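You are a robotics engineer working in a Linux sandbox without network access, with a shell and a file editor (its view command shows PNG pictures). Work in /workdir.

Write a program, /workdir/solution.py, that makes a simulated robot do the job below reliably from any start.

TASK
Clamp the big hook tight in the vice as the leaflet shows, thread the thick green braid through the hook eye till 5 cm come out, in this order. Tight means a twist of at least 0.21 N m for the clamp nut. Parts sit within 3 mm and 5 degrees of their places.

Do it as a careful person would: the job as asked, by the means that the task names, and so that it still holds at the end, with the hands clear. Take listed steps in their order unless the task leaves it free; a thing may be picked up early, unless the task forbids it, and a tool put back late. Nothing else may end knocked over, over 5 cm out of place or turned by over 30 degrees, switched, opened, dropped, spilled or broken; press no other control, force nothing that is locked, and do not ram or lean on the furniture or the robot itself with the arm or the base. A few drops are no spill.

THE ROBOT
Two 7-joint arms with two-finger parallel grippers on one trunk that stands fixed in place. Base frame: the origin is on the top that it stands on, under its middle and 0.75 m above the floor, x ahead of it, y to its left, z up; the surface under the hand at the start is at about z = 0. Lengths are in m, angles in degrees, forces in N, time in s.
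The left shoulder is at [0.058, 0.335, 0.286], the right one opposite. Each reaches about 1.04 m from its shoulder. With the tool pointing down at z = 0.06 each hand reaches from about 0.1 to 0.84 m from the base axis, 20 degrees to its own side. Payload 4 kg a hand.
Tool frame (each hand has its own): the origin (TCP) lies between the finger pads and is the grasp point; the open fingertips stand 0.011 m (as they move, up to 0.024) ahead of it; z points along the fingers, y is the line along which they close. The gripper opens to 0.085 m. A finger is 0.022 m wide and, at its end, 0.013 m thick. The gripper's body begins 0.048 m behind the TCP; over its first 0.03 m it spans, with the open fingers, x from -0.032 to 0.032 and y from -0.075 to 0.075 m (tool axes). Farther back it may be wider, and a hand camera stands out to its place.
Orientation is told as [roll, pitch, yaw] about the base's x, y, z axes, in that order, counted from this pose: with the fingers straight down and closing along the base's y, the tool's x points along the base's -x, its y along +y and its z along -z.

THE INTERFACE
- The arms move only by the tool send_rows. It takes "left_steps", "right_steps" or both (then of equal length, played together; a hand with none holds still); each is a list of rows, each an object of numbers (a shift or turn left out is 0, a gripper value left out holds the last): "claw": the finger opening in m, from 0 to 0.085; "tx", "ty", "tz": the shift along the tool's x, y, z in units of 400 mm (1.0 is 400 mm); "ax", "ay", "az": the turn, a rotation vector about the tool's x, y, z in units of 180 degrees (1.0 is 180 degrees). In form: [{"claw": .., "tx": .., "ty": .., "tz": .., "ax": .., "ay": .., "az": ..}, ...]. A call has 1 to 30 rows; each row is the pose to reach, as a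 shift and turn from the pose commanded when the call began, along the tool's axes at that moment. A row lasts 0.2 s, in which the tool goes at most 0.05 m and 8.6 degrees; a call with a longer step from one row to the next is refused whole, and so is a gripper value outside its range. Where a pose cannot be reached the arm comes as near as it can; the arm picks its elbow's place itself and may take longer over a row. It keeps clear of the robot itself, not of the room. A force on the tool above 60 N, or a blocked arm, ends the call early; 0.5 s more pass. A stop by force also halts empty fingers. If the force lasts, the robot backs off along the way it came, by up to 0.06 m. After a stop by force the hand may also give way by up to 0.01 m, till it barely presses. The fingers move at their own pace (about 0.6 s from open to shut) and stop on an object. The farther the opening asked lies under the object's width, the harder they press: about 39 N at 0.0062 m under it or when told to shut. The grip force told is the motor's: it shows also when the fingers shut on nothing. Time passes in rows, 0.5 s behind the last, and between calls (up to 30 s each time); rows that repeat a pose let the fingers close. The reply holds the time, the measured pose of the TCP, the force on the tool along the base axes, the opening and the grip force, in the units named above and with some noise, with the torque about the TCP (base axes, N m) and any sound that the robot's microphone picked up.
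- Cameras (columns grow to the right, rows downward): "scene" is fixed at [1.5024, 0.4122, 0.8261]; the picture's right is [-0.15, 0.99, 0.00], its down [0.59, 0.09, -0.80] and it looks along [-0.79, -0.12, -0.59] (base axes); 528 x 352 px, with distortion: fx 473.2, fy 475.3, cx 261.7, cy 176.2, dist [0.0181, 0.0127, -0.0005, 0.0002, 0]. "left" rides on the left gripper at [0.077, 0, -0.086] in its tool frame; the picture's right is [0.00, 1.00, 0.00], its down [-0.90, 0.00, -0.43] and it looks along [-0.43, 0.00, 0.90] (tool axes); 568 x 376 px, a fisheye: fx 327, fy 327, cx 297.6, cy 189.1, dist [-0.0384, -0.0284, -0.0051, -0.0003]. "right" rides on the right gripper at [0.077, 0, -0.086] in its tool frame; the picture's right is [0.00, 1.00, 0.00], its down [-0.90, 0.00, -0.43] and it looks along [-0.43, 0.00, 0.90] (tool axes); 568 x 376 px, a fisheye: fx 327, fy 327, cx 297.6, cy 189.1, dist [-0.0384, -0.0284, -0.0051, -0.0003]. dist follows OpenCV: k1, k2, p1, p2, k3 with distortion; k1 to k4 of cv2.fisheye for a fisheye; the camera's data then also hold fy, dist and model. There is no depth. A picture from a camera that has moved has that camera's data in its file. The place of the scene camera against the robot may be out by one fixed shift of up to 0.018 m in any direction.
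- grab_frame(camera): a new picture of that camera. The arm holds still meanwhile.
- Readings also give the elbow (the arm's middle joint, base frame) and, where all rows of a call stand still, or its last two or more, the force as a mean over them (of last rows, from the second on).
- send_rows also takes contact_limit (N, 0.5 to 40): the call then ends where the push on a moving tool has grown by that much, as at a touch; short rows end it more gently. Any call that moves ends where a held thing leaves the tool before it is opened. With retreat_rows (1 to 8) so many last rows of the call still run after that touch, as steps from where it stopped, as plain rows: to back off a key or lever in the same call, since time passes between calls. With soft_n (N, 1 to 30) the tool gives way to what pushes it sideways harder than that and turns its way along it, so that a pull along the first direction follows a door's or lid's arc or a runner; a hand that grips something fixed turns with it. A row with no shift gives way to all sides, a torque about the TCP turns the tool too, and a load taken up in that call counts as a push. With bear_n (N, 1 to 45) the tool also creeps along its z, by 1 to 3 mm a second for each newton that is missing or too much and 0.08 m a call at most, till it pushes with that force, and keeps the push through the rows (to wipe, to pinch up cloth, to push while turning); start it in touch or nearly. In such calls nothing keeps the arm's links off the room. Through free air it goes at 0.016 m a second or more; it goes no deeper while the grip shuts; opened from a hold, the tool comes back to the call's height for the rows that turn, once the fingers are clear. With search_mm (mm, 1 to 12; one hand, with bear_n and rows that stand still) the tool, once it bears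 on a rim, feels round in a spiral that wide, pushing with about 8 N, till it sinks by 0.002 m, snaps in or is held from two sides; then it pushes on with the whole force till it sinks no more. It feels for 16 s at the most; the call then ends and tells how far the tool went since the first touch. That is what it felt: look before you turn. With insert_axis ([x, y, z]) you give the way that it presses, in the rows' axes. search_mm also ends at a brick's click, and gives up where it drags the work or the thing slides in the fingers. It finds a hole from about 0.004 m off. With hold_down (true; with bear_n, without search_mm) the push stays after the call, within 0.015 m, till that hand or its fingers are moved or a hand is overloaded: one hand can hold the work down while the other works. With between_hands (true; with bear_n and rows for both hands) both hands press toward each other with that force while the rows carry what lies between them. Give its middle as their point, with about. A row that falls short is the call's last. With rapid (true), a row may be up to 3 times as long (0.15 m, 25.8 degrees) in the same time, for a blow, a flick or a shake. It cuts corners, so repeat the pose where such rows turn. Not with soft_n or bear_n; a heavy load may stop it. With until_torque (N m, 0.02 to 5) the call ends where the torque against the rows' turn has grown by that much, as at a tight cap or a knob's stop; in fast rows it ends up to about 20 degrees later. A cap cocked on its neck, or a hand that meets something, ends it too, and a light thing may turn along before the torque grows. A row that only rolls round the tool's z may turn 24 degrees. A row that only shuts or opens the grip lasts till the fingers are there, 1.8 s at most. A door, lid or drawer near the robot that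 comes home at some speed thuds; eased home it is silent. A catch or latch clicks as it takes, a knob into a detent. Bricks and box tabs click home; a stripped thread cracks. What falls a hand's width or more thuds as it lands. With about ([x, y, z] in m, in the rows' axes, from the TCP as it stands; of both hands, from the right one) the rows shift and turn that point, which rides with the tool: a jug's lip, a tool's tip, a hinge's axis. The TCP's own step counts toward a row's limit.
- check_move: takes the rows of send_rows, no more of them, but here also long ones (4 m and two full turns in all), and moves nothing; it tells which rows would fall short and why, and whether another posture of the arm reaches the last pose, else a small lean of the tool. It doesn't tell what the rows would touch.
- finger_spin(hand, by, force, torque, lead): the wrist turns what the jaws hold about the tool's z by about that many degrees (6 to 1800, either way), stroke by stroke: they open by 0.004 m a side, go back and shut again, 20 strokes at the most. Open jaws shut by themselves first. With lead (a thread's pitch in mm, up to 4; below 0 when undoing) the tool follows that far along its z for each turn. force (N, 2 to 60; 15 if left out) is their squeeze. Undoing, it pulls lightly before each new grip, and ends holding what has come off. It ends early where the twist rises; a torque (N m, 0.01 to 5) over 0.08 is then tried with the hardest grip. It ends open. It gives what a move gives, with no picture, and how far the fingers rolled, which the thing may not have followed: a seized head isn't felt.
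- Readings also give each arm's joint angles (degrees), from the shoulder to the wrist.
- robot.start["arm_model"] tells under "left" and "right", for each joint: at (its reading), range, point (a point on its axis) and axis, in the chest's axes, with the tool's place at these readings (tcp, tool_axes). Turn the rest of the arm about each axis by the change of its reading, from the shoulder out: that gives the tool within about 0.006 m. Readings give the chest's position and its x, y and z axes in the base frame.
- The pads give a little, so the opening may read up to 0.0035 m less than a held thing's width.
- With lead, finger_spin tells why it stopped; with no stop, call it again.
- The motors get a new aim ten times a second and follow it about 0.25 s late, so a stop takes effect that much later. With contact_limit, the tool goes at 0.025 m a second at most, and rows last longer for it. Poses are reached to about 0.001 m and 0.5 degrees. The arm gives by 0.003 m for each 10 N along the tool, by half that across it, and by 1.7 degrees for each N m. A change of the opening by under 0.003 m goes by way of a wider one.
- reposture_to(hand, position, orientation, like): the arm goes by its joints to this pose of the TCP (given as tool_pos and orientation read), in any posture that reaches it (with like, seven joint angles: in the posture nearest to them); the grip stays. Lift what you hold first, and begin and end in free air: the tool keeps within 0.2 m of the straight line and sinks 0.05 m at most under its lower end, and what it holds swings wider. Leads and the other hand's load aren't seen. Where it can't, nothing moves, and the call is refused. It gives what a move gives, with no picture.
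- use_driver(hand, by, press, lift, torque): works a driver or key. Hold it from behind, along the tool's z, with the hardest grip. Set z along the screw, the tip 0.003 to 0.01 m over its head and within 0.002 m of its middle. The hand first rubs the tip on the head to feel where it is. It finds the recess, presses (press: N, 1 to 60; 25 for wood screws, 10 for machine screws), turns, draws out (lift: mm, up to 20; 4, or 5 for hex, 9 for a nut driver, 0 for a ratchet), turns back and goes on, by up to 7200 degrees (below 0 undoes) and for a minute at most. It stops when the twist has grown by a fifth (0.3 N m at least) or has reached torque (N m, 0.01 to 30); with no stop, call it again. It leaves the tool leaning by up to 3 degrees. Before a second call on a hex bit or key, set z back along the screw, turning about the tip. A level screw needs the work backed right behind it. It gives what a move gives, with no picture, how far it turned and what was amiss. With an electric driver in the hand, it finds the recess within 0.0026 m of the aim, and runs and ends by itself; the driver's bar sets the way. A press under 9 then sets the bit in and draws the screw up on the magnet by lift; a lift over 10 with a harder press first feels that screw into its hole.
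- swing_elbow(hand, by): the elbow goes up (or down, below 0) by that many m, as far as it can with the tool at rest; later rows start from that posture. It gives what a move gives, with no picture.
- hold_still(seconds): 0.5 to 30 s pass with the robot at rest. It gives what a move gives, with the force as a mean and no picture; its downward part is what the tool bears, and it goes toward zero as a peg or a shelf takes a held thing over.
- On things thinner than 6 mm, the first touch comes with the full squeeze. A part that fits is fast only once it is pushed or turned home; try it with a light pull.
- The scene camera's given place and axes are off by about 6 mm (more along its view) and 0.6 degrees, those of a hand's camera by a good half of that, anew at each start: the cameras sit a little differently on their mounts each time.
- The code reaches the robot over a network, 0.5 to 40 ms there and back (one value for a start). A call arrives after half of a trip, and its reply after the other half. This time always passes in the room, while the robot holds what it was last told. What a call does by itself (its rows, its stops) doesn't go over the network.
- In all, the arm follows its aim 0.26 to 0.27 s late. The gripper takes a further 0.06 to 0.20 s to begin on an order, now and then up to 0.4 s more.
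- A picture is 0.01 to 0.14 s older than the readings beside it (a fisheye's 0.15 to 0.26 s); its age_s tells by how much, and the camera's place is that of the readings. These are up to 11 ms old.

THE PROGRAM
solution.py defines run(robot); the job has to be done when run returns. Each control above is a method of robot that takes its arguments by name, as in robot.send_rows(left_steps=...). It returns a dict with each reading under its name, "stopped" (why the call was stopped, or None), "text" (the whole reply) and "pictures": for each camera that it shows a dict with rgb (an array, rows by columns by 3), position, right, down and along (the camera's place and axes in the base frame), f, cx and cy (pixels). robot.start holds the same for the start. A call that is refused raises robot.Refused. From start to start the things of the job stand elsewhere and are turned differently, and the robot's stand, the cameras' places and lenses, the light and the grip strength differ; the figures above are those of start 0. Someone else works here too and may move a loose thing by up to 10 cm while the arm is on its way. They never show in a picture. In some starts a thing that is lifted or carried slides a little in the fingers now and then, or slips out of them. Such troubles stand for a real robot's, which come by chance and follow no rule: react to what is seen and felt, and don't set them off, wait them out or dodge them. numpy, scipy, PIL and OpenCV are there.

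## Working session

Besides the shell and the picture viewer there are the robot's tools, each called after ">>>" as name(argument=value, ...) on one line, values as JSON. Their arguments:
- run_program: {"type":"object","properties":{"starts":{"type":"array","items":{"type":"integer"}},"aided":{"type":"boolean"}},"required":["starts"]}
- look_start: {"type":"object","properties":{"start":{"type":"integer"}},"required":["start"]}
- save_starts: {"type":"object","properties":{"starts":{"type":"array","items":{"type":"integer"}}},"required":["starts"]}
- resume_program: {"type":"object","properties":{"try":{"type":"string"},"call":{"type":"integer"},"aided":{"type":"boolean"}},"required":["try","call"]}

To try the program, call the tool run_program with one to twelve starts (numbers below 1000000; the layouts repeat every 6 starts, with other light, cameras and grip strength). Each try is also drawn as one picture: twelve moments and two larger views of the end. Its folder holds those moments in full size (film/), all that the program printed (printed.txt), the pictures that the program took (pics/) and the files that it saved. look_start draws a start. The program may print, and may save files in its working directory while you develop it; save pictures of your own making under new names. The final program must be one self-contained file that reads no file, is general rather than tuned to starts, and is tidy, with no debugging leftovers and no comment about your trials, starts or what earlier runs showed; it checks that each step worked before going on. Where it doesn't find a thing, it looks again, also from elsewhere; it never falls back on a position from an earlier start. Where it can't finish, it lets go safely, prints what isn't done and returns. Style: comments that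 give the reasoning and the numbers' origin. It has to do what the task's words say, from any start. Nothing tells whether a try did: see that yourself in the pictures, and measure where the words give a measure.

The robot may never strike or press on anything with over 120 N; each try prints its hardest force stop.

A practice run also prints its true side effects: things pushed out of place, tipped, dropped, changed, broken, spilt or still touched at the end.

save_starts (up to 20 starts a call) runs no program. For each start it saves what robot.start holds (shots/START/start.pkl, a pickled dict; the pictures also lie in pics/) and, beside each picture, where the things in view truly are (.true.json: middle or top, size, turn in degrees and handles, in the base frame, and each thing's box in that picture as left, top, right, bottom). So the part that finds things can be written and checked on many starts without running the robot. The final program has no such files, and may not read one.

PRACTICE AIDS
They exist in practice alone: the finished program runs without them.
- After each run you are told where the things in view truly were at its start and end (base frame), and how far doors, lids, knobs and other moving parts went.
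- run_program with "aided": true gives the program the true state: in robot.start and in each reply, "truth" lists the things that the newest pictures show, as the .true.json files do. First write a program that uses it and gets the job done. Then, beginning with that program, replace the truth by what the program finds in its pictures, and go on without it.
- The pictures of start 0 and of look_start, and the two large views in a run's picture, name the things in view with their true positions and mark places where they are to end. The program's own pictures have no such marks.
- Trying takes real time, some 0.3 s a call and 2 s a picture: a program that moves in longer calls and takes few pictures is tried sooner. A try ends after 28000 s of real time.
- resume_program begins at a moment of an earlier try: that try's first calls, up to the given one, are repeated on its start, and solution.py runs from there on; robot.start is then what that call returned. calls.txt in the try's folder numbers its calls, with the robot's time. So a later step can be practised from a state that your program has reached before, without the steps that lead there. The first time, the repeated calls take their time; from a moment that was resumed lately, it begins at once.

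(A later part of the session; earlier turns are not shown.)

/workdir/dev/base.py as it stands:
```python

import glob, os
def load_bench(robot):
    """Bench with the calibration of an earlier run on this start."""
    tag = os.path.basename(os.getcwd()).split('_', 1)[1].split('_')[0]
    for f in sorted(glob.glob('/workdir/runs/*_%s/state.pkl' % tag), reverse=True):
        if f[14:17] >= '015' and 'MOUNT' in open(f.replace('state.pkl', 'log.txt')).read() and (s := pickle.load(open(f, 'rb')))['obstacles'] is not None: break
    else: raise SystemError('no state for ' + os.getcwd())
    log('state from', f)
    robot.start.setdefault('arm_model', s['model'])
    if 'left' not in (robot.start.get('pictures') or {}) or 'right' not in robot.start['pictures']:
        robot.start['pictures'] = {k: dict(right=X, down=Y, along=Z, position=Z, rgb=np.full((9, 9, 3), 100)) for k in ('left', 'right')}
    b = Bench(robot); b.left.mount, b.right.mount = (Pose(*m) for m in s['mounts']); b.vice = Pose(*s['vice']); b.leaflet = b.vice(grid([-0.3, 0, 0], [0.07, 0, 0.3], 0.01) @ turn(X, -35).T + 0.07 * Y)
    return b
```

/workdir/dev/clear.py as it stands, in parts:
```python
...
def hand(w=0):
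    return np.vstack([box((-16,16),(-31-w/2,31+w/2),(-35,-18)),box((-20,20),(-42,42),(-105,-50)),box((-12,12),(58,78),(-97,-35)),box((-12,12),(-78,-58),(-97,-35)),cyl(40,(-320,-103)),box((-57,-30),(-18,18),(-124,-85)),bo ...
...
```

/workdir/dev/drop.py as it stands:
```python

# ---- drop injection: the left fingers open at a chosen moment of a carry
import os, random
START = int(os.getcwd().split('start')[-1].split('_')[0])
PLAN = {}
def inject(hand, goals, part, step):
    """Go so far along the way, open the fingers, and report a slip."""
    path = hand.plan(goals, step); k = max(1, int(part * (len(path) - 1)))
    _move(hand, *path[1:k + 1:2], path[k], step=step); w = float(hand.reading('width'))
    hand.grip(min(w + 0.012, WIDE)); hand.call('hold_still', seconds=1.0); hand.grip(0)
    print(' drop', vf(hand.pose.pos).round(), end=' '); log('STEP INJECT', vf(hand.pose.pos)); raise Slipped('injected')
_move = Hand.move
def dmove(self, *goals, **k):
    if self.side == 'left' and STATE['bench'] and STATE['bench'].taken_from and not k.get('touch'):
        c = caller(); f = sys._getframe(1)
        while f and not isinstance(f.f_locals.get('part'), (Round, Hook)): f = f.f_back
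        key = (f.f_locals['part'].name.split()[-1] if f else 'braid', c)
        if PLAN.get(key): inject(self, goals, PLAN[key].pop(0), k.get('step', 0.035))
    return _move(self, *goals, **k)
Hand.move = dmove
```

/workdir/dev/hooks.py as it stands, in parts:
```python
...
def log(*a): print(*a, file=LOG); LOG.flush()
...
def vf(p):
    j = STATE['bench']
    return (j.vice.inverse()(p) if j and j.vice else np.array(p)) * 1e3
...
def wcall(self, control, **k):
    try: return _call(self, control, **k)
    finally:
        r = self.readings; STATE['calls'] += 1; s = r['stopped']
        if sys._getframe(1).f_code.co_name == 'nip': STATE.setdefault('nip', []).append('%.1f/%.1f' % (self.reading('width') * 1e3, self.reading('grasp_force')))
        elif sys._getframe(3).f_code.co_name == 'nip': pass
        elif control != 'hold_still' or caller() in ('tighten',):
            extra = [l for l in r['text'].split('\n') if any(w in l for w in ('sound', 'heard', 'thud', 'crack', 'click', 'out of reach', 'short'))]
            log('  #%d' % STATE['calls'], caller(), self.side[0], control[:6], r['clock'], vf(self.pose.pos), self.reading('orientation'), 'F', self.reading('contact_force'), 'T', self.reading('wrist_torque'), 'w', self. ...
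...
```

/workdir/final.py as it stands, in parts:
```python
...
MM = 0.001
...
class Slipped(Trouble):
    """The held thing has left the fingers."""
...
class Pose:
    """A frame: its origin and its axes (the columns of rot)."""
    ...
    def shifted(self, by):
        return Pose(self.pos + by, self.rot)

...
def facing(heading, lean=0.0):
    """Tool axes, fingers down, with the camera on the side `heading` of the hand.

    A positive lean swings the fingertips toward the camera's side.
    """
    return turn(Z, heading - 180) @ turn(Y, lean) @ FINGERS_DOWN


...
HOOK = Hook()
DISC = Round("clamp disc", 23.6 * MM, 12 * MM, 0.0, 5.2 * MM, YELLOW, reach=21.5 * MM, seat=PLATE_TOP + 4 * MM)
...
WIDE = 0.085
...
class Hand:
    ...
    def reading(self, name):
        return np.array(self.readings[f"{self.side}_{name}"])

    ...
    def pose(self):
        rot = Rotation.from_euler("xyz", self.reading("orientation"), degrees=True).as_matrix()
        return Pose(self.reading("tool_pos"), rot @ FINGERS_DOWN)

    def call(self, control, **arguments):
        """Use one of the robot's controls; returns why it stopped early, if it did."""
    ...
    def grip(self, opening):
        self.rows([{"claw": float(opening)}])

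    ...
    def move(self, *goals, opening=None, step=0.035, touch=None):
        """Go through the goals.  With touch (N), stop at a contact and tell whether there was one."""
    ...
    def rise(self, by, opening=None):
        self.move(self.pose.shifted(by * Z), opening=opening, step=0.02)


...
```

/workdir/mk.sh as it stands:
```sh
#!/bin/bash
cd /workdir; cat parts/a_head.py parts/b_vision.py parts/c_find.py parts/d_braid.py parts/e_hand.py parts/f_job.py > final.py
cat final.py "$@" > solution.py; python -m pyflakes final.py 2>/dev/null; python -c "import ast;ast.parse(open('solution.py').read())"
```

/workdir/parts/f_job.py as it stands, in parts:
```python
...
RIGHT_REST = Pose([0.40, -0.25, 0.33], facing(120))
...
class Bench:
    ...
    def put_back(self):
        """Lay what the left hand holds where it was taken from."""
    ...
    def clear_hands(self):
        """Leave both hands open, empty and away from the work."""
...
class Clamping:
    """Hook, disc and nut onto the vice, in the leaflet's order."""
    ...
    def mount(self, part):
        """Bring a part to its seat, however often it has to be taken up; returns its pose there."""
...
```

>>> run_program(starts=[128,131,132,134,135,136,139], aided=true)

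```text
start 128: the program ran to its end; ended at 345 s after 217 calls; force stops 0; side effects: none; picture: runs/051_start128/film.png
truly, at the start (base frame, m): big hook middle [0.674, 0.281, 0.023], turned 45.0 degrees; clamp disc middle [0.755, 0.362, 0.015], turned 45.0 degrees; clamp nut middle [0.805, 0.412, 0.019], turned 45.0 degrees; thick green braid middle [0.64, 0.39, 0.012]; hook eye top [0.719, 0.299, 0.023], turned 45.0 degrees; rubber stamp middle [0.431, 0.629, 0.039], turned 135.0 degrees; lid middle [0.279, 0.633, 0.059], turned 45.0 degrees; batch card middle [0.527, 0.647, 0.0], turned 45.0 degrees; ink pad middle [0.453, 0.742, 0.008], turned 45.0 degrees; vice leaflet middle [0.241, 0.162, 0.133], turned 46.0 degrees; rig tub middle [0.279, 0.633, 0.03], turned 45.0 degrees; kitchen scale middle [0.417, 0.445, 0.009], turned 45.0 degrees; batch card middle [0.601, 0.566, 0.0], turned 49.0 degrees; kitchen scale tare button middle [0.517, 0.423, 0.019], slid to -0.0 (shut 0.0, open 0.002); ink pad lid middle [0.401, 0.794, 0.016], turned to 180.0 degrees (shut 0.0, open 180.0); tying vice middle [0.495, 0.177, 0.053], turned 45.0 degrees
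truly, at the end (base frame, m): big hook middle [0.493, 0.175, 0.078], turned 45.0 degrees; clamp disc middle [0.471, 0.152, 0.086], turned -20.0 degrees; clamp nut middle [0.805, 0.412, 0.019], turned 45.0 degrees; thick green braid middle [0.64, 0.39, 0.012]; hook eye top [0.538, 0.193, 0.078], turned 45.0 degrees; kitchen scale tare button middle [0.517, 0.423, 0.019], slid to -0.0 (shut 0.0, open 0.002); vice parts board middle [0.688, 0.373, 0.011], turned 45.0 degrees; batch card middle [0.601, 0.566, 0.0], turned 49.0 degrees; kitchen scale middle [0.417, 0.445, 0.009], turned 45.0 degrees; tying vice middle [0.495, 0.177, 0.053], turned 45.0 degrees; rubber stamp middle [0.431, 0.629, 0.039], turned 135.0 degrees; batch card middle [0.527, 0.647, 0.0], turned 45.0 degrees
truly, parts that move: kitchen scale tare button slides from 0 (shut) to 2 (open) mm: -0 at the start, -0 to -0 on the way, -0 at the end; ink pad lid turns from 0 (shut) to 180 (open) degrees: 180 at the start, 180 to 180 on the way, 180 at the end; hook box lid turns from 0 (shut) to 160 (open) degrees: -0 at the start, -0 to -0 on the way, -0 at the end
big hook | ([236, -52, 23], 0) MOUNTED
clamp disc | ([350, -52, 15], 0) drop [ 58.  -1. 143.] The clamp disc slipped out of the fingers.
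| ([111, -43, 9], 22)| ([237, -51, 23], 0)| ([84, 12, 20], 180) MOUNTED

start 131: the program ran to its end; ended at 418 s after 285 calls; force stops 0; side effects: none; picture: runs/051_start131/film.png
truly, at the start (base frame, m): big hook middle [0.677, 0.264, 0.023], turned 43.0 degrees; clamp disc middle [0.761, 0.344, 0.015], turned 43.0 degrees; clamp nut middle [0.812, 0.392, 0.019], turned 43.0 degrees; thick green braid middle [0.646, 0.374, 0.012]; hook eye top [0.723, 0.281, 0.023], turned 43.0 degrees; vice leaflet middle [0.23, 0.176, 0.133], turned 48.0 degrees; kitchen scale middle [0.417, 0.445, 0.009], turned 45.0 degrees; kitchen scale tare button middle [0.517, 0.423, 0.019], slid to -0.0 (shut 0.0, open 0.002); tying vice middle [0.495, 0.177, 0.053], turned 45.0 degrees; rubber stamp middle [0.431, 0.629, 0.039], turned 135.0 degrees; lid middle [0.279, 0.633, 0.059], turned 45.0 degrees; batch card middle [0.601, 0.566, 0.0], turned 49.0 degrees; rig tub middle [0.279, 0.633, 0.03], turned 45.0 degrees; batch card middle [0.527, 0.647, 0.0], turned 45.0 degrees; vice parts board middle [0.694, 0.356, 0.011], turned 43.0 degrees; ink pad middle [0.453, 0.742, 0.008], turned 45.0 degrees
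truly, at the end (base frame, m): big hook middle [0.493, 0.174, 0.078], turned 45.0 degrees; clamp disc middle [0.478, 0.165, 0.1], turned 38.0 degrees; clamp nut middle [0.811, 0.392, 0.019], turned 43.0 degrees; thick green braid middle [0.646, 0.374, 0.012]; hook eye top [0.538, 0.192, 0.078], turned 45.0 degrees; kitchen scale tare button middle [0.517, 0.423, 0.019], slid to -0.0 (shut 0.0, open 0.002); vice parts board middle [0.693, 0.356, 0.011], turned 43.0 degrees; batch card middle [0.601, 0.566, 0.0], turned 49.0 degrees; kitchen scale middle [0.417, 0.445, 0.009], turned 45.0 degrees; tying vice middle [0.495, 0.177, 0.053], turned 45.0 degrees; rubber stamp middle [0.431, 0.629, 0.039], turned 135.0 degrees; batch card middle [0.527, 0.647, 0.0], turned 45.0 degrees
truly, parts that move: kitchen scale tare button slides from 0 (shut) to 2 (open) mm: -0 at the start, -0 to -0 on the way, -0 at the end
big hook | ([226, -67, 23], 0) MOUNTED
clamp disc | ([342, -70, 15], 0) drop [  9.  -1. 144.] The clamp disc slipped out of the fingers.
| ([18, 2, 97], 50)| ([15, 4, 100], 65)| ([15, 4, 100], 65)| ([15, 4, 100], 65)| ([15, 4, 100], 65)| ([15, 4, 100], 65)| ([15, 4, 100], 65)| ([15, 4, 100], 65)| ([15, 4, 100], 65) FAILED the clamp disc is not in its place

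start 132: the program ran to its end; ended at 187 s after 129 calls; force stops 0; side effects: none; picture: runs/051_start132/film.png
truly, at the start (base frame, m): big hook middle [0.658, 0.279, 0.023], turned 40.0 degrees; clamp disc middle [0.746, 0.354, 0.015], turned 40.0 degrees; clamp nut middle [0.8, 0.399, 0.019], turned 40.0 degrees; thick green braid middle [0.634, 0.391, 0.012]; hook eye top [0.705, 0.294, 0.023], turned 40.0 degrees; kitchen scale middle [0.417, 0.445, 0.009], turned 45.0 degrees; kitchen scale tare button middle [0.517, 0.423, 0.019], slid to -0.0 (shut 0.0, open 0.002); vice leaflet middle [0.24, 0.184, 0.133], turned 45.0 degrees; tying vice middle [0.495, 0.177, 0.053], turned 45.0 degrees; rubber stamp middle [0.431, 0.629, 0.039], turned 135.0 degrees; lid middle [0.279, 0.633, 0.059], turned 45.0 degrees; rig tub middle [0.279, 0.633, 0.03], turned 45.0 degrees; batch card middle [0.601, 0.566, 0.0], turned 49.0 degrees; batch card middle [0.527, 0.647, 0.0], turned 45.0 degrees; vice parts board middle [0.68, 0.37, 0.011], turned 40.0 degrees; hook box lid middle [0.124, 0.51, 0.029], turned to -0.0 degrees (shut 0.0, open 160.0)
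truly, at the end (base frame, m): big hook middle [0.493, 0.174, 0.078], turned 44.0 degrees; clamp disc middle [0.471, 0.153, 0.086], turned 78.0 degrees; clamp nut middle [0.8, 0.398, 0.019], turned 40.0 degrees; thick green braid middle [0.634, 0.391, 0.012]; hook eye top [0.538, 0.192, 0.078], turned 44.0 degrees; kitchen scale tare button middle [0.517, 0.423, 0.019], slid to -0.0 (shut 0.0, open 0.002); vice parts board middle [0.68, 0.37, 0.011], turned 40.0 degrees; kitchen scale middle [0.417, 0.445, 0.009], turned 45.0 degrees; batch card middle [0.601, 0.566, 0.0], turned 49.0 degrees; tying vice middle [0.495, 0.177, 0.053], turned 45.0 degrees; rubber stamp middle [0.431, 0.629, 0.039], turned 135.0 degrees; batch card middle [0.527, 0.647, 0.0], turned 45.0 degrees
truly, parts that move: kitchen scale tare button slides from 0 (shut) to 2 (open) mm: -0 at the start, -0 to -0 on the way, -0 at the end; hook box lid turns from 0 (shut) to 160 (open) degrees: -0 at the start, -0 to -0 on the way, -0 at the end
big hook | ([223, -42, 23], 0) MOUNTED
clamp disc | ([338, -52, 15], 0)The clamp disc slipped out of the fingers.
| ([295, 1, 15], 0) MOUNTED

start 134: the program ran to its end; ended at 970 s after 475 calls; force stops 0; side effects: none; picture: runs/051_start134/film.png
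truly, at the start (base frame, m): big hook middle [0.674, 0.281, 0.023], turned 45.0 degrees; clamp disc middle [0.755, 0.362, 0.015], turned 45.0 degrees; clamp nut middle [0.805, 0.412, 0.019], turned 45.0 degrees; thick green braid middle [0.64, 0.39, 0.012]; hook eye top [0.719, 0.299, 0.023], turned 45.0 degrees; vice leaflet middle [0.241, 0.162, 0.133], turned 46.0 degrees; kitchen scale middle [0.417, 0.445, 0.009], turned 45.0 degrees; rubber stamp middle [0.431, 0.629, 0.039], turned 135.0 degrees; lid middle [0.279, 0.633, 0.059], turned 45.0 degrees; kitchen scale tare button middle [0.517, 0.423, 0.019], slid to -0.0 (shut 0.0, open 0.002); tying vice middle [0.495, 0.177, 0.053], turned 45.0 degrees; batch card middle [0.527, 0.647, 0.0], turned 45.0 degrees; batch card middle [0.601, 0.566, 0.0], turned 49.0 degrees; ink pad middle [0.453, 0.742, 0.008], turned 45.0 degrees; hook box lid middle [0.124, 0.51, 0.029], turned to -0.0 degrees (shut 0.0, open 160.0); ink pad lid middle [0.401, 0.794, 0.016], turned to 180.0 degrees (shut 0.0, open 180.0)
truly, at the end (base frame, m): big hook middle [0.519, 0.217, 0.022], turned -32.0 degrees; clamp disc middle [0.52, 0.227, 0.02], turned -64.0 degrees; clamp nut middle [0.805, 0.412, 0.019], turned 45.0 degrees; thick green braid middle [0.64, 0.39, 0.012]; hook eye top [0.567, 0.209, 0.028], turned -32.0 degrees; kitchen scale tare button middle [0.517, 0.423, 0.019], slid to -0.0 (shut 0.0, open 0.002); vice parts board middle [0.688, 0.373, 0.011], turned 45.0 degrees; batch card middle [0.601, 0.566, 0.0], turned 49.0 degrees; kitchen scale middle [0.417, 0.445, 0.009], turned 45.0 degrees; tying vice middle [0.495, 0.174, 0.053], turned 43.0 degrees; rubber stamp middle [0.431, 0.629, 0.039], turned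 135.0 degrees; batch card middle [0.527, 0.647, 0.0], turned 45.0 degrees
truly, parts that move: kitchen scale tare button slides from 0 (shut) to 2 (open) mm: -0 at the start, -0 to -0 on the way, -0 at the end; hook box lid turns from 0 (shut) to 160 (open) degrees: -0 at the start, -0 to -0 on the way, -0 at the end; ink pad lid turns from 0 (shut) to 180 (open) degrees: 180 at the start, 180 to 180 on the way, 180 at the end
big hook | ([236, -52, 23], 0) MOUNTED
clamp disc | ([350, -52, 15], 0) drop [ 59.  -0. 143.] The clamp disc slipped out of the fingers.
| ([83, 17, 22], 162)| ([83, 15, 22], 162)| ([82, 15, 22], 162)| ([82, 15, 22], 162)| ([82, 15, 22], 162)| ([82, 15, 22], 162)| ([82, 14, 22], 162)| ([82, 13, 22], 162)| ([82, 13, 22], 162)| ([81, 12, 22], 162) FAILED the big hook is not in its place

start 135: the program ran to its end; ended at 204 s after 119 calls; force stops 0; side effects: none; picture: runs/051_start135/film.png
truly, at the start (base frame, m): big hook middle [0.659, 0.254, 0.023], turned 44.0 degrees; clamp disc middle [0.742, 0.334, 0.015], turned 44.0 degrees; clamp nut middle [0.792, 0.383, 0.019], turned 44.0 degrees; thick green braid middle [0.627, 0.364, 0.012]; hook eye top [0.704, 0.272, 0.023], turned 44.0 degrees; rubber stamp middle [0.431, 0.629, 0.039], turned 135.0 degrees; lid middle [0.279, 0.633, 0.059], turned 45.0 degrees; kitchen scale middle [0.417, 0.445, 0.009], turned 45.0 degrees; kitchen scale tare button middle [0.517, 0.423, 0.019], slid to -0.0 (shut 0.0, open 0.002); batch card middle [0.527, 0.647, 0.0], turned 45.0 degrees; vice leaflet middle [0.222, 0.18, 0.133], turned 40.0 degrees; batch card middle [0.601, 0.566, 0.0], turned 49.0 degrees; ink pad middle [0.453, 0.742, 0.008], turned 45.0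 degrees; tying vice middle [0.495, 0.177, 0.053], turned 45.0 degrees; ink pad lid middle [0.401, 0.794, 0.016], turned to 180.0 degrees (shut 0.0, open 180.0); hook box lid middle [0.124, 0.51, 0.029], turned to -0.0 degrees (shut 0.0, open 160.0)
truly, at the end (base frame, m): big hook middle [0.447, 0.222, 0.01], turned -130.0 degrees; clamp disc middle [0.513, 0.211, 0.02], turned -146.0 degrees; clamp nut middle [0.792, 0.383, 0.019], turned 44.0 degrees; thick green braid middle [0.627, 0.364, 0.012]; hook eye top [0.405, 0.199, 0.017], turned -130.0 degrees; kitchen scale tare button middle [0.517, 0.423, 0.019], slid to -0.0 (shut 0.0, open 0.002); vice parts board middle [0.675, 0.346, 0.011], turned 44.0 degrees; batch card middle [0.601, 0.566, 0.0], turned 49.0 degrees; kitchen scale middle [0.417, 0.445, 0.009], turned 45.0 degrees; tying vice middle [0.495, 0.177, 0.053], turned 45.0 degrees; rubber stamp middle [0.431, 0.629, 0.039], turned 135.0 degrees; batch card middle [0.527, 0.647, 0.0], turned 45.0 degrees
truly, parts that move: kitchen scale tare button slides from 0 (shut) to 2 (open) mm: -0 at the start, -0 to -0 on the way, -0 at the end; ink pad lid turns from 0 (shut) to 180 (open) degrees: 180 at the start, 180 to 180 on the way, 180 at the end; hook box lid turns from 0 (shut) to 160 (open) degrees: -0 at the start, -0 to -0 on the way, -0 at the end
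big hook | ([205, -62, 23], 0) MOUNTED
clamp disc | ([321, -65, 15], 0) drop [ 44.  -0. 141.] The clamp disc slipped out of the fingers.
| ([33, 66, 10], 23) FAILED the hand cannot get at the big hook

start 136: the program ran to its end; ended at 238 s after 142 calls; force stops 0; side effects: none; picture: runs/051_start136/film.png
truly, at the start (base frame, m): big hook middle [0.657, 0.269, 0.023], turned 41.0 degrees; clamp disc middle [0.745, 0.344, 0.015], turned 41.0 degrees; clamp nut middle [0.798, 0.39, 0.019], turned 41.0 degrees; thick green braid middle [0.632, 0.38, 0.012]; hook eye top [0.704, 0.284, 0.023], turned 41.0 degrees; kitchen scale middle [0.417, 0.445, 0.009], turned 45.0 degrees; kitchen scale tare button middle [0.517, 0.423, 0.019], slid to -0.0 (shut 0.0, open 0.002); lid middle [0.279, 0.633, 0.059], turned 45.0 degrees; rubber stamp middle [0.431, 0.629, 0.039], turned 135.0 degrees; rig tub middle [0.279, 0.633, 0.03], turned 45.0 degrees; vice leaflet middle [0.246, 0.169, 0.133], turned 48.0 degrees; batch card middle [0.527, 0.647, 0.0], turned 45.0 degrees; batch card middle [0.601, 0.566, 0.0], turned 49.0 degrees; tying vice middle [0.495, 0.177, 0.053], turned 45.0 degrees; hook box lid middle [0.124, 0.51, 0.029], turned to -0.0 degrees (shut 0.0, open 160.0); ink pad middle [0.453, 0.742, 0.008], turned 45.0 degrees
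truly, at the end (base frame, m): big hook middle [0.485, 0.167, 0.079], turned 46.0 degrees; clamp disc middle [0.516, 0.23, 0.02], turned -112.0 degrees; clamp nut middle [0.798, 0.39, 0.019], turned 41.0 degrees; thick green braid middle [0.632, 0.38, 0.012]; hook eye top [0.53, 0.186, 0.076], turned 46.0 degrees; kitchen scale tare button middle [0.517, 0.423, 0.019], slid to -0.0 (shut 0.0, open 0.002); vice parts board middle [0.678, 0.36, 0.011], turned 41.0 degrees; batch card middle [0.601, 0.566, 0.0], turned 49.0 degrees; kitchen scale middle [0.417, 0.445, 0.009], turned 45.0 degrees; tying vice middle [0.495, 0.177, 0.053], turned 45.0 degrees; rubber stamp middle [0.431, 0.629, 0.039], turned 135.0 degrees; batch card middle [0.527, 0.647, 0.0], turned 45.0 degrees
truly, parts that move: kitchen scale tare button slides from 0 (shut) to 2 (open) mm: -0 at the start, -0 to -0 on the way, -0 at the end; hook box lid turns from 0 (shut) to 160 (open) degrees: -0 at the start, -0 to -0 on the way, -0 at the end
big hook | ([215, -49, 23], 0) MOUNTED
clamp disc | ([330, -58, 15], 0) drop [ 26.  -1. 143.] The clamp disc slipped out of the fingers.
| ([21, 0, 79], 6) FAILED the big hook is not to be found

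start 139: the program ran to its end; ended at 199 s after 134 calls; force stops 0; side effects: none; picture: runs/051_start139/film.png
truly, at the start (base frame, m): big hook middle [0.67, 0.288, 0.023], turned 44.0 degrees; clamp disc middle [0.752, 0.368, 0.015], turned 44.0 degrees; clamp nut middle [0.803, 0.417, 0.019], turned 44.0 degrees; thick green braid middle [0.637, 0.397, 0.012]; hook eye top [0.715, 0.305, 0.023], turned 44.0 degrees; rubber stamp middle [0.431, 0.629, 0.039], turned 135.0 degrees; lid middle [0.279, 0.633, 0.059], turned 45.0 degrees; rig tub middle [0.279, 0.633, 0.03], turned 45.0 degrees; batch card middle [0.527, 0.647, 0.0], turned 45.0 degrees; ink pad middle [0.453, 0.742, 0.008], turned 45.0 degrees; vice leaflet middle [0.227, 0.182, 0.133], turned 38.0 degrees; ink pad lid middle [0.401, 0.794, 0.016], turned to 180.0 degrees (shut 0.0, open 180.0); kitchen scale middle [0.417, 0.445, 0.009], turned 45.0 degrees; batch card middle [0.601, 0.566, 0.0], turned 49.0 degrees; tying vice middle [0.495, 0.177, 0.053], turned 45.0 degrees; kitchen scale tare button middle [0.517, 0.423, 0.019], slid to -0.0 (shut 0.0, open 0.002)
truly, at the end (base frame, m): big hook middle [0.493, 0.174, 0.078], turned 45.0 degrees; clamp disc middle [0.437, 0.221, 0.022], turned 40.0 degrees; clamp nut middle [0.802, 0.417, 0.019], turned 44.0 degrees; thick green braid middle [0.637, 0.397, 0.012]; hook eye top [0.538, 0.192, 0.078], turned 45.0 degrees; kitchen scale tare button middle [0.517, 0.423, 0.019], slid to -0.0 (shut 0.0, open 0.002); vice parts board middle [0.685, 0.38, 0.011], turned 44.0 degrees; batch card middle [0.601, 0.566, 0.0], turned 49.0 degrees; kitchen scale middle [0.417, 0.445, 0.009], turned 45.0 degrees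; tying vice middle [0.495, 0.177, 0.053], turned 45.0 degrees; rubber stamp middle [0.431, 0.629, 0.039], turned 135.0 degrees; batch card middle [0.527, 0.647, 0.0], turned 45.0 degrees
truly, parts that move: ink pad lid turns from 0 (shut) to 180 (open) degrees: 180 at the start, 180 to 180 on the way, 180 at the end; kitchen scale tare button slides from 0 (shut) to 2 (open) mm: -0 at the start, -0 to -0 on the way, -0 at the end; hook box lid turns from 0 (shut) to 160 (open) degrees: -0 at the start, -0 to -0 on the way, -0 at the end
big hook | ([238, -45, 23], 0) MOUNTED
clamp disc | ([352, -46, 15], 0) drop [ 20.  -1. 143.] The clamp disc slipped out of the fingers.
| ([25, 72, 22], 128) FAILED the hand cannot get at the clamp disc
```

```bash
cd /workdir; cat > dev/x10.py <<'E'
def _run(robot):
    """The disc is let go just over the vice's head."""
    b = load_bench(robot); c = Clamping(b); L = b.left; STATE['bench'] = b
    b.right.rise(0.07); b.right.move(RIGHT_REST); L.rise(0.06); L.move(b.vice @ Pose([0.3, 0.05, 0.3], facing(180)))
    _search = Clamping.search
    def search(self, part):
        try: return _search(self, part)
        finally:
            t = STATE['truth'].get(part.name); print('|', t and (vf(t['centre']).round().astype(int).tolist(), t['tilt']), end='')
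    Clamping.search = search
    global inject
    def inject(hand, goals, part, step):
        end = goals[-1].shifted(b.vice.rot @ [part[0] * MM, part[1] * MM, 0])
        _move(hand, *goals[:-1], end, step=step); _move(hand, end.shifted(-0.03 * Z), step=0.005, touch=3); w = float(hand.reading('width'))
        hand.grip(min(w + 0.012, WIDE)); hand.call('hold_still', seconds=1.0); hand.rise(0.03); hand.grip(0)
        print(' drop', vf(hand.pose.pos).round(), end=' '); log('STEP INJECT', vf(hand.pose.pos)); raise Slipped('injected')
    PLAN[('disc', 'carry')] = [((31, 3), (30, 14), (33, -4))[START % 3]]
    for part in (HOOK, DISC):
        print(part.name, end=' ')
        try: c.mount(part); print(' MOUNTED')
        except Trouble as e:
            print(' FAILED', e)
            if b.taken_from: b.put_back()
    b.clear_hands()
E
./mk.sh dev/hooks.py dev/base.py dev/drop.py dev/x10.py
```

```text
(no output)
```

>>> run_program(starts=[134,135,136], aided=true)

```text
start 134: the program ran to its end; ended at 312 s after 218 calls; force stops 0; side effects: none; picture: runs/052_start134/film.png
truly, at the start (base frame, m): big hook middle [0.674, 0.281, 0.023], turned 45.0 degrees; clamp disc middle [0.755, 0.362, 0.015], turned 45.0 degrees; clamp nut middle [0.805, 0.412, 0.019], turned 45.0 degrees; thick green braid middle [0.64, 0.39, 0.012]; hook eye top [0.719, 0.299, 0.023], turned 45.0 degrees; vice leaflet middle [0.241, 0.162, 0.133], turned 46.0 degrees; kitchen scale middle [0.417, 0.445, 0.009], turned 45.0 degrees; rubber stamp middle [0.431, 0.629, 0.039], turned 135.0 degrees; lid middle [0.279, 0.633, 0.059], turned 45.0 degrees; kitchen scale tare button middle [0.517, 0.423, 0.019], slid to -0.0 (shut 0.0, open 0.002);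 tying vice middle [0.495, 0.177, 0.053], turned 45.0 degrees; batch card middle [0.527, 0.647, 0.0], turned 45.0 degrees; batch card middle [0.601, 0.566, 0.0], turned 49.0 degrees; ink pad middle [0.453, 0.742, 0.008], turned 45.0 degrees; hook box lid middle [0.124, 0.51, 0.029], turned to -0.0 degrees (shut 0.0, open 160.0); ink pad lid middle [0.401, 0.794, 0.016], turned to 180.0 degrees (shut 0.0, open 180.0)
truly, at the end (base frame, m): big hook middle [0.492, 0.174, 0.078], turned 46.0 degrees; clamp disc middle [0.471, 0.152, 0.086], turned -148.0 degrees; clamp nut middle [0.805, 0.412, 0.019], turned 45.0 degrees; thick green braid middle [0.64, 0.39, 0.012]; hook eye top [0.537, 0.192, 0.078], turned 46.0 degrees; kitchen scale tare button middle [0.517, 0.423, 0.019], slid to -0.0 (shut 0.0, open 0.002); vice parts board middle [0.688, 0.373, 0.011], turned 45.0 degrees; batch card middle [0.601, 0.566, 0.0], turned 49.0 degrees; kitchen scale middle [0.417, 0.445, 0.009], turned 45.0 degrees; tying vice middle [0.495, 0.177, 0.053], turned 45.0 degrees; batch card middle [0.527, 0.647, 0.0], turned 45.0 degrees
truly, parts that move: kitchen scale tare button slides from 0 (shut) to 2 (open) mm: -0 at the start, -0 to -0 on the way, -0 at the end; hook box lid turns from 0 (shut) to 160 (open) degrees: -0 at the start, -0 to -0 on the way, -0 at the end; ink pad lid turns from 0 (shut) to 180 (open) degrees: 180 at the start, 180 to 180 on the way, 180 at the end
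big hook | ([236, -52, 23], 0) MOUNTED
clamp disc | ([350, -52, 15], 0) drop [ 32.  -4. 142.] The clamp disc slipped out of the fingers.
| ([34, -1, 89], 14)| ([299, 3, 15], 0)The clamp disc slipped out of the fingers.
| ([103, 12, 20], 180) MOUNTED

start 135: the program ran to its end; ended at 495 s after 346 calls; force stops 0; side effects: none; picture: runs/052_start135/film.png
truly, at the start (base frame, m): big hook middle [0.659, 0.254, 0.023], turned 44.0 degrees; clamp disc middle [0.742, 0.334, 0.015], turned 44.0 degrees; clamp nut middle [0.792, 0.383, 0.019], turned 44.0 degrees; thick green braid middle [0.627, 0.364, 0.012]; hook eye top [0.704, 0.272, 0.023], turned 44.0 degrees; rubber stamp middle [0.431, 0.629, 0.039], turned 135.0 degrees; lid middle [0.279, 0.633, 0.059], turned 45.0 degrees; kitchen scale middle [0.417, 0.445, 0.009], turned 45.0 degrees; kitchen scale tare button middle [0.517, 0.423, 0.019], slid to -0.0 (shut 0.0, open 0.002); batch card middle [0.527, 0.647, 0.0], turned 45.0 degrees; vice leaflet middle [0.222, 0.18, 0.133], turned 40.0 degrees; batch card middle [0.601, 0.566, 0.0], turned 49.0 degrees; ink pad middle [0.453, 0.742, 0.008], turned 45.0 degrees; tying vice middle [0.495, 0.177, 0.053], turned 45.0 degrees; ink pad lid middle [0.401, 0.794, 0.016], turned to 180.0 degrees (shut 0.0, open 180.0); hook box lid middle [0.124, 0.51, 0.029], turned to -0.0 degrees (shut 0.0, open 160.0)
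truly, at the end (base frame, m): big hook middle [0.493, 0.175, 0.078], turned 45.0 degrees; clamp disc middle [0.471, 0.153, 0.086], turned -27.0 degrees; clamp nut middle [0.792, 0.383, 0.019], turned 44.0 degrees; thick green braid middle [0.627, 0.364, 0.012]; hook eye top [0.538, 0.193, 0.078], turned 45.0 degrees; kitchen scale tare button middle [0.517, 0.423, 0.019], slid to -0.0 (shut 0.0, open 0.002); vice parts board middle [0.675, 0.346, 0.011], turned 44.0 degrees; batch card middle [0.601, 0.566, 0.0], turned 49.0 degrees; kitchen scale middle [0.417, 0.445, 0.009], turned 45.0 degrees; tying vice middle [0.495, 0.177, 0.053], turned 45.0 degrees; rubber stamp middle [0.431, 0.629, 0.039], turned 135.0 degrees; batch card middle [0.527, 0.647, 0.0], turned 45.0 degrees
truly, parts that move: kitchen scale tare button slides from 0 (shut) to 2 (open) mm: -0 at the start, -0 to -0 on the way, -0 at the end; ink pad lid turns from 0 (shut) to 180 (open) degrees: 180 at the start, 180 to 180 on the way, 180 at the end; hook box lid turns from 0 (shut) to 160 (open) degrees: -0 at the start, -0 to -0 on the way, -0 at the end
big hook | ([205, -62, 23], 0) MOUNTED
clamp disc | ([321, -65, 15], 0) drop [ 31.   4. 143.] The clamp disc slipped out of the fingers.
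| ([35, 9, 87], 13)| ([35, 9, 87], 13)| ([35, 9, 87], 13)| ([35, 10, 87], 13)| ([35, 10, 87], 13)| ([35, 10, 87], 13)| ([35, 10, 87], 13)| ([35, 10, 87], 13)| ([103, 20, 20], 180) MOUNTED

start 136: the program ran to its end; ended at 203 s after 143 calls; force stops 0; side effects: none; picture: runs/052_start136/film.png
truly, at the start (base frame, m): big hook middle [0.657, 0.269, 0.023], turned 41.0 degrees; clamp disc middle [0.745, 0.344, 0.015], turned 41.0 degrees; clamp nut middle [0.798, 0.39, 0.019], turned 41.0 degrees; thick green braid middle [0.632, 0.38, 0.012]; hook eye top [0.704, 0.284, 0.023], turned 41.0 degrees; kitchen scale middle [0.417, 0.445, 0.009], turned 45.0 degrees; kitchen scale tare button middle [0.517, 0.423, 0.019], slid to -0.0 (shut 0.0, open 0.002); lid middle [0.279, 0.633, 0.059], turned 45.0 degrees; rubber stamp middle [0.431, 0.629, 0.039], turned 135.0 degrees; rig tub middle [0.279, 0.633, 0.03], turned 45.0 degrees; vice leaflet middle [0.246, 0.169, 0.133], turned 48.0 degrees; batch card middle [0.527, 0.647, 0.0], turned 45.0 degrees; batch card middle [0.601, 0.566, 0.0], turned 49.0 degrees; tying vice middle [0.495, 0.177, 0.053], turned 45.0 degrees; hook box lid middle [0.124, 0.51, 0.029], turned to -0.0 degrees (shut 0.0, open 160.0); ink pad middle [0.453, 0.742, 0.008], turned 45.0 degrees
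truly, at the end (base frame, m): big hook middle [0.493, 0.174, 0.078], turned 45.0 degrees; clamp disc middle [0.47, 0.152, 0.086], turned -34.0 degrees; clamp nut middle [0.798, 0.39, 0.019], turned 41.0 degrees; thick green braid middle [0.632, 0.38, 0.012]; hook eye top [0.538, 0.193, 0.078], turned 45.0 degrees; kitchen scale tare button middle [0.517, 0.423, 0.019], slid to -0.0 (shut 0.0, open 0.002); vice parts board middle [0.678, 0.36, 0.011], turned 41.0 degrees; batch card middle [0.601, 0.566, 0.0], turned 49.0 degrees; kitchen scale middle [0.417, 0.445, 0.009], turned 45.0 degrees; tying vice middle [0.495, 0.177, 0.053], turned 45.0 degrees; rubber stamp middle [0.431, 0.629, 0.039], turned 135.0 degrees; batch card middle [0.527, 0.647, 0.0], turned 45.0 degrees
truly, parts that move: kitchen scale tare button slides from 0 (shut) to 2 (open) mm: -0 at the start, -0 to -0 on the way, -0 at the end; hook box lid turns from 0 (shut) to 160 (open) degrees: -0 at the start, -0 to -0 on the way, -0 at the end
big hook | ([215, -49, 23], 0) MOUNTED
clamp disc | ([330, -58, 15], 0) drop [ 30.  15. 157.] The clamp disc slipped out of the fingers.
| ([99, 17, 20], 180) MOUNTED
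```

```bash
cd /workdir; grep -n "left the tool\|Slipped" runs/052_start134/log.txt | cut -c1-260; grep -A14 -B8 "left the tool" runs/052_start134/log.txt | cut -c1-200 | head -30; echo; awk '/INJECT/{f=1} f' runs/052_start135/log.txt | grep -v "survey\| pic \|inspect" | cut -c1-230 | sed -n 8,50p
```

```text
79:STEP carry RAISED Slipped('injected')
80:STEP put RAISED Slipped('injected')
162:  #146 carry l send_r 214.6 [ 21.82  -0.27 144.6 ] [  0.1   0.2 179.7] F [-0.1  0.   0. ] T [-0.02  0.01 -0.01] w 0.0002 33.9 q [20, 30, -1, 99, 1, 51, -21] row 20 (left hand): the held thing left the tool; the commanded pose is now 
163:STEP carry RAISED Slipped('stopped in row 20 (left hand): the held thing left the tool; the commanded pose is now the measured one')
164:STEP put RAISED Slipped('stopped in row 20 (left hand): the held thing left the tool; the commanded pose is now the measured one')
  #140 pick l send_r 203.9 [300.76   2.68  57.4 ] [  0.   -0.1 137.6] F [-0.3 -0.8 -0.8] T [ 0.02 -0.02  0.01] w 0.069 0.0 q [-8, 57, -12, 63, 11, 61, 39]  
  #141 pick l send_r 204.7 [300.55   3.03  57.4 ] [ -0.3   0.3 138.1] F [-0.3  0.2  0.1] T [-0.01 -0.01  0.  ] w 0.069 0.2 q [-9, 56, -12, 64, 11, 60, 39]  
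  #142 pick l send_r 205.5 [298.57   3.59  57.2 ] [  0.   -0.1 137.6] F [0.1 0.6 0. ] T [ 0.   -0.02  0.01] w 0.069 0.1 q [-8, 56, -12, 64, 11, 61, 39]  
  #143 pick l send_r 206.2 [298.99   4.02  57.2 ] [  0.   -0.1 138. ] F [ 1.2 -0.1  0.7] T [-0.01 -0.01 -0.01] w 0.069 0.0 q [-8, 56, -12, 64, 11, 61, 39]  
  #144 pick l send_r 208.0 [299.91   4.37  31.4 ] [  0.   -0.2 137.6] F [ 1.   0.1 -0.4] T [0.   0.04 0.01] w 0.069 0.0 q [-8, 59, -11, 64, 11, 58, 39]  
STEP lower_onto  -> True #144
  #145 pick l send_r 209.7 [299.84   4.3   31.3 ] [  0.1  -0.1 137.6] F [-0.4  0.5  1.2] T [ 0.    0.02 -0.01] w 0.0472 42.6 q [-8, 59, -11, 64, 11, 58, 39]  
STEP pick clamp disc -> Pose[ 0.74  0.   22.57] yaw 0.0 #145
  #146 carry l send_r 214.6 [ 21.82  -0.27 144.6 ] [  0.1   0.2 179.7] F [-0.1  0.   0. ] T [-0.02  0.01 -0.01] w 0.0002 33.9 q [20, 30, -1, 99, 1, 51, -21] row 20 (left hand): the held thing left the
STEP carry RAISED Slipped('stopped in row 20 (left hand): the held thing left the tool; the commanded pose is now the measured one')
STEP put RAISED Slipped('stopped in row 20 (left hand): the held thing left the tool; the commanded pose is now the measured one')
  #147 let_go l send_r 215.8 [ 21.82  -0.27 144.6 ] [  0.1   0.2 179.7] F [-0.5  0.7  0.4] T [-0.02 -0.02 -0.03] w 0.016 0.0 q [20, 30, -1, 99, 1, 51, -21]  
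  #148 let_go l send_r 216.9 [ 22.32  -1.48 194.4 ] [  0.2   0.3 179.7] F [ 0.1 -0.3  0.5] T [ 0.02 -0.04  0.  ] w 0.016 0.1 q [20, 26, -1, 94, 1, 59, -21]  
STEP let_go  -> None #148
  #149 inspect l send_r 219.8 [ 27.07  -7.05 176.3 ] [  -0.1   -0.1 -135.3] F [0.5 0.4 0.9] T [ 0.04 -0.02  0.04] w 0.0847 0.1 q [27, 28, 10, 95, -6, 58, -60]  
 pic 32l_inspect #151
  #152 inspect l send_r 223.3 [ 48.57 -36.76 166.8 ] [  -0.1  -20.1 -179.8] F [ 0.   0.9 -0.5] T [-0.01  0.    0.01] w 0.0847 0.1 q [15, 47, -3, 64, -4, 88, -17]  
 pic 33l_inspect #154
  #155 inspect l send_r 226.7 [ 21.47 -55.08 164.3 ] [ -0.2 -25.2 134.9] F [0.  0.1 0.4] T [ 0.01 -0.03 -0.01] w 0.0847 0.0 q [24, 53, -9, 56, 13, 96, 13]  
 pic 34l_inspect #157
STEP follow_vice  -> True #157
 FIT fit_seated clamp disc share 0.17 at [ 1.74  1.82 78.05] moved [-0.06  2.52 -1.95] tilt 0.0 yaw -0.2 err [-64.11 -78.77  64.05] true tilt 180
  #158 inspect l send_r 232.2 [ 26.92  -6.2  176.9 ] [   0.2   -0.3 -115.1] F [-0.1 -0.2  0.7] T [-0.01  0.04 -0.03] w 0.0847 0.1 q [30, 28, 15, 95, -9, 58, -77]  
 pic 35l_inspect #160
  #161 inspect l send_r 235.8 [ 55.68 -24.37 168.1 ] [   0.   -20.1 -160.3] F [0.3 0.2 0.8] T [0.   0.01 0.01] w 0.0847 0.1 q [12, 44, 0, 70, -10, 83, -29]  

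 FIT fit_seated clamp disc share 0.17 at [ 1.88  2.52 86.09] moved [-0.45  3.11  6.09] tilt 0.0 yaw 0.2 err [-18.31 -27.9    5.09] true tilt 13
STEP follow_vice  -> True #88
 FIT fit_seated clamp disc share 0.12 at [ 1.37  0.42 77.69] moved [ 0.67  1.27 -2.31] tilt 0.0 yaw 0.2 err [-17.18 -29.74  -3.31] true tilt 13
STEP follow_vice  -> True #97
 FIT fit_seated big hook share 0.62 at [ 0.24  0.07 79.06] moved [0.24 0.07 1.06] tilt 1.3 yaw 45.2 err [ 0.47 -0.3   1.06] true tilt 1
 FIT fit_lying clamp disc share 0.83 at [34.53  7.48 80.89] moved [4.78 1.81 4.89] tilt 13.6 yaw 2.2 err [ 1.16 -1.22 -0.11] true tilt 13
STEP search clamp disc -> Pose[489.16 181.78  80.89] yaw 2.2 #110
  #111 pick l send_r 167.7 [ 62.08  23.76 151.1 ] [ -0.4   6.  162. ] F [0.1 1.2 0. ] T [ 0.    0.   -0.01] w 0.0689 0.0 q [6, 26, -12, 105, 8, 43, -4]  
  #114 pick l send_r 169.8 [ 32.32   9.88 149.8 ] [  0.1   6.  162.1] F [-0.8  0.1  0.7] T [-0.03 -0.02 -0.02] w 0.0689 0.1 q [10, 26, -12, 105, 8, 43, -9]  
 FIT fit_lying clamp disc share 0.84 at [34.37  7.9  81.35] moved [-0.39  0.08  0.51] tilt 12.1 yaw 4.4 err [ 0.74 -1.04  0.35] true tilt 13
  #117 pick l send_r 176.0 [ 33.65   6.98 129.2 ] [ -0.2   2.9 -41.8] F [ 0.2 -0.6  0.2] T [ 0.01  0.   -0.01] w 0.0689 0.2 q [39, 35, 29, 98, -18, 55, -141]  
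  #118 pick l send_r 177.5 [ 34.01   7.04 129.2 ] [ -0.2   2.9 -42. ] F [ 0.4  0.6 -0.3] T [ 0.   -0.01  0.02] w 0.0689 0.0 q [39, 35, 29, 98, -18, 55, -141]  
  #119 pick l send_r 178.2 [ 35.07   6.12 129.6 ] [  0.2   3.1 -41.5] F [-0.3 -1.3 -0.7] T [-0.01  0.01 -0.03] w 0.0689 0.2 q [39, 35, 30, 98, -18, 55, -142]  
  #120 pick l send_r 179.0 [ 34.79   7.54 129.4 ] [  0.2   3.2 -41.5] F [ 0.1  0.7 -0.2] T [-0.01  0.    0.01] w 0.0689 0.1 q [39, 35, 30, 98, -18, 55, -142]  
  #121 pick l send_r 180.3 [ 35.14   6.9  122.6 ] [  0.1   3.1 -41.5] F [-0.9  0.2  1. ] T [-0.02  0.06  0.01] w 0.0695 0.2 q [39, 35, 29, 98, -18, 54, -141] row 4 (left hand): the force on the tool changed by as much as was asked
STEP lower_onto  -> False #121
  #122 pick l send_r 181.4 [ 34.86   7.75 167.6 ] [  0.2   2.9 -41.9] F [ 0.1 -0.6 -0.2] T [ 0.05  0.   -0.02] w 0.0691 0.1 q [40, 31, 31, 95, -16, 61, -142]  
STEP pick clamp disc -> None #122
 FIT fit_lying clamp disc share 0.83 at [33.98  7.77 80.57] moved [4.4  1.6  4.57] tilt 13.2 yaw 1.9 err [ 0.57 -1.41 -0.43] true tilt 13
STEP search clamp disc -> Pose[488.57 181.59  80.57] yaw 1.9 #136
  #137 pick l send_r 207.4 [ 61.79  23.05 148.6 ] [ -0.4   6.  160.3] F [ 0.4  0.4 -0.2] T [0.   0.01 0.  ] w 0.0693 0.0 q [8, 26, -10, 105, 6, 43, -1]  
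  #140 pick l send_r 209.4 [ 33.24   9.81 149.6 ] [  0.1   6.1 160. ] F [ 0.4  0.3 -0.6] T [-0.02 -0.04  0.  ] w 0.0693 0.0 q [12, 26, -10, 105, 6, 43, -5]  
 FIT fit_lying clamp disc share 0.85 at [34.35  7.82 81.47] moved [0.26 0.08 0.94] tilt 12.4 yaw 3.9 err [ 0.78 -1.11  0.47] true tilt 13
  #143 pick l send_r 212.3 [ 33.1    9.24 129.6 ] [  0.    3.  160.5] F [ 0.  -0.2 -0.6] T [-0.01  0.01  0.03] w 0.0693 0.1 q [12, 30, -9, 104, 7, 44, -6]  
  #144 pick l send_r 213.1 [ 33.95   9.94 129.3 ] [  0.    3.  160.5] F [-0.1  0.2  0.1] T [0.05 0.01 0.01] w 0.0693 0.1 q [12, 30, -9, 104, 7, 44, -6]  
  #145 pick l send_r 213.8 [ 33.38   8.25 130.5 ] [  0.    3.  160.5] F [0.3 0.  0.4] T [0.03 0.   0.03] w 0.0693 0.1 q [12, 30, -9, 103, 7, 44, -6]  
  #146 pick l send_r 214.6 [ 34.3    9.02 130.1 ] [  0.    3.  160.5] F [-0.2  0.1 -0.4] T [ 0.02  0.02 -0.02] w 0.0693 0.1 q [12, 30, -9, 103, 7, 44, -6]  
  #147 pick l send_r 216.0 [ 34.23   9.09 122.5 ] [  0.1   3.  160. ] F [0.  1.2 1.9] T [ 0.    0.05 -0.04] w 0.0693 0.1 q [12, 31, -10, 104, 7, 43, -5] row 4 (left hand): the force on the tool changed by as much as was asked; t 
STEP lower_onto  -> False #147
  #148 pick l send_r 217.1 [ 34.29   7.47 167.7 ] [  0.    3.1 160. ] F [-0.2  0.4  0.1] T [ 0.   -0.01  0.  ] w 0.0693 0.0 q [12, 27, -10, 100, 6, 51, -4]  
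STEP pick clamp disc -> None #148
 FIT fit_lying clamp disc share 0.79 at [34.58  7.85 80.89] moved [4.85 1.98 4.89] tilt 13.1 yaw 2.1 err [ 0.93 -0.93 -0.11] true tilt 13
STEP search clamp disc -> Pose[488.93 182.07  80.89] yaw 2.1 #161
  #162 pick l send_r 238.7 [ 64.79  12.36 150.  ] [  0.    3.  -34.6] F [0.1 0.7 0.2] T [-0.07  0.04 -0.02] w 0.0692 0.1 q [35, 34, 30, 94, -18, 59, -145]  
  #165 pick l send_r 240.6 [ 35.71   7.89 149.9 ] [  0.3   3.1 -34.7] F [-0.6  0.3  0.1] T [ 0.04 -0.01  0.  ] w 0.0692 0.1 q [39, 33, 30, 96, -17, 58, -149]  
 FIT fit_lying clamp disc share 0.77 at [34.2   6.84 79.94] moved [ 0.37 -0.75 -1.17] tilt 18.3 yaw 3.9 err [ 1.38 -1.91 -1.06] true tilt 13
  #168 pick l send_r 244.2 [ 36.17  -0.95 129.2 ] [ -0.2  21.  -34.8] F [-0.3 -0.3 -0.7] T [-0.01  0.    0.  ] w 0.0692 0.0 q [38, 48, 30, 76, -14, 81, -153]  
  #169 pick l send_r 245.0 [ 35.75  -0.25 130.3 ] [ -0.2  21.  -34.8] F [-0.1 -0.7 -0.1] T [ 0.01  0.05 -0.03] w 0.0692 0.0 q [38, 48, 30, 76, -14, 81, -153]  
  #170 pick l send_r 246.3 [ 35.81  -1.02 121.4 ] [  0.   21.2 -34.7] F [1.8 0.1 1.5] T [-0.04  0.01  0.01] w 0.0692 0.5 q [38, 48, 30, 76, -14, 80, -153] row 4 (left hand): the force on the tool changed by as much as was asked; t
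STEP lower_onto  -> False #170
  #171 pick l send_r 247.5 [ 35.68   0.25 166.9 ] [  0.3  20.7 -34.6] F [-0.3 -0.2  0.4] T [ 0.01 -0.03  0.03] w 0.069 0.1 q [38, 45, 31, 74, -13, 85, -154]  
STEP pick clamp disc -> None #171
 FIT fit_lying clamp disc share 0.84 at [34.61  7.67 80.58] moved [4.71 1.96 4.58] tilt 13.0 yaw 3.3 err [ 1.09 -2.03 -0.42] true tilt 13
```

```bash
cd /workdir; grep -H "left the tool" runs/*/log.txt | grep "  #" | awk '{print}' | sed -E 's/F \[.*row/ row/; s/\(left hand.*//; s/\(right hand.*/ RIGHT/' | cut -c6-150
```

```text
014_start21/log.txt:  #100 put l send_r 131.2 [320.38 -63.61 160.  ] [  0.1   0.3 179.8]  row 7 
015_start25/log.txt:  #432 pick l send_r 772.0 [196.92 109.51  33.6 ] [   0.8    0.3 -123.1]  row 1 
015_start28/log.txt:  #109 carry l send_r 141.2 [247.32 -42.69 102.3 ] [  -0.2   -0.1 -179.4]  row 8 
028_start30/log.txt:  #314 carry l send_r 530.8 [107.86  -1.25 145.  ] [  0.3   0.  179.8]  row 18 
028_start30/log.txt:  #360 set_down l send_r 590.8 [135.16  -1.92 151.9 ] [   0.4    0.  -102.3]  row 7 
028_start30/log.txt:  #406 set_down l send_r 652.9 [234.37  -3.56 168.8 ] [ -5.  -16.2 152.7]  row 20 
029_start34/log.txt:  #263 carry l send_r 517.3 [183.03   9.04  66.  ] [  0.3   0.3 179.8]  row 12 
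031_start110/log.txt:  #108 carry l send_r 145.3 [216.98   8.2   64.9 ] [   0.1    0.1 -179.4]  row 11 
031_start114/log.txt:  #109 carry l send_r 152.4 [201.99   9.29  64.8 ] [   0.     0.1 -179.8]  row 12 
031_start114/log.txt:  #148 carry l send_r 204.3 [122.64  -0.59 143.1 ] [  0.1   0.4 179.7]  row 17 
031_start114/log.txt:  #194 carry l send_r 264.1 [146.83   9.95 144.6 ] [  0.2   0.2 131.6]  row 7 
044_start123/log.txt:  #113 carry l send_r 153.6 [259.19   8.53  64.8 ] [  0.1   0.  179.9]  row 8 
044_start126/log.txt:  #115 carry l send_r 164.1 [213.72   6.65  66.1 ] [   0.1   -0.1 -179.3]  row 11 
044_start127/log.txt:  #115 carry l send_r 156.0 [302.47   9.1   65.7 ] [  -0.4   -0.2 -177.4]  row 8 
046_start328/log.txt:  #113 carry l send_r 160.5 [265.78   9.12  63.3 ] [   0.5    0.  -179.4]  row 8 
047_start328/log.txt:  #117 carry l send_r 159.4 [283.09   3.96  64.  ] [   0.1    0.2 -179.1]  row 8 
048_start129/log.txt:  #112 carry l send_r 161.8 [218.2    8.87  64.6 ] [   0.2    0.2 -179.9]  row 10 
049_start133/log.txt:  #61 carry l send_r 93.5 [275.11   9.5   66.5 ] [   0.1   -0.1 -178.1]  row 8 
050_start129/log.txt:  #61 carry l send_r 99.7 [182.28   9.83  65.3 ] [  0.1   0.2 179.6]  row 11 
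050_start130/log.txt:  #61 carry l send_r 100.2 [156.99   7.56  74.3 ] [  -0.1    0.6 -179.6]  row 12 
050_start137/log.txt:  #60 carry l send_r 95.0 [279.74   8.6   65.7 ] [   0.4    3.4 -179.3]  row 8 
051_start132/log.txt:  #62 carry l send_r 99.2 [193.76   9.41  66.7 ] [   0.1   -0.2 -179.7]  row 11 
052_start134/log.txt:  #146 carry l send_r 214.6 [ 21.82  -0.27 144.6 ] [  0.1   0.2 179.7]  row 20 
```

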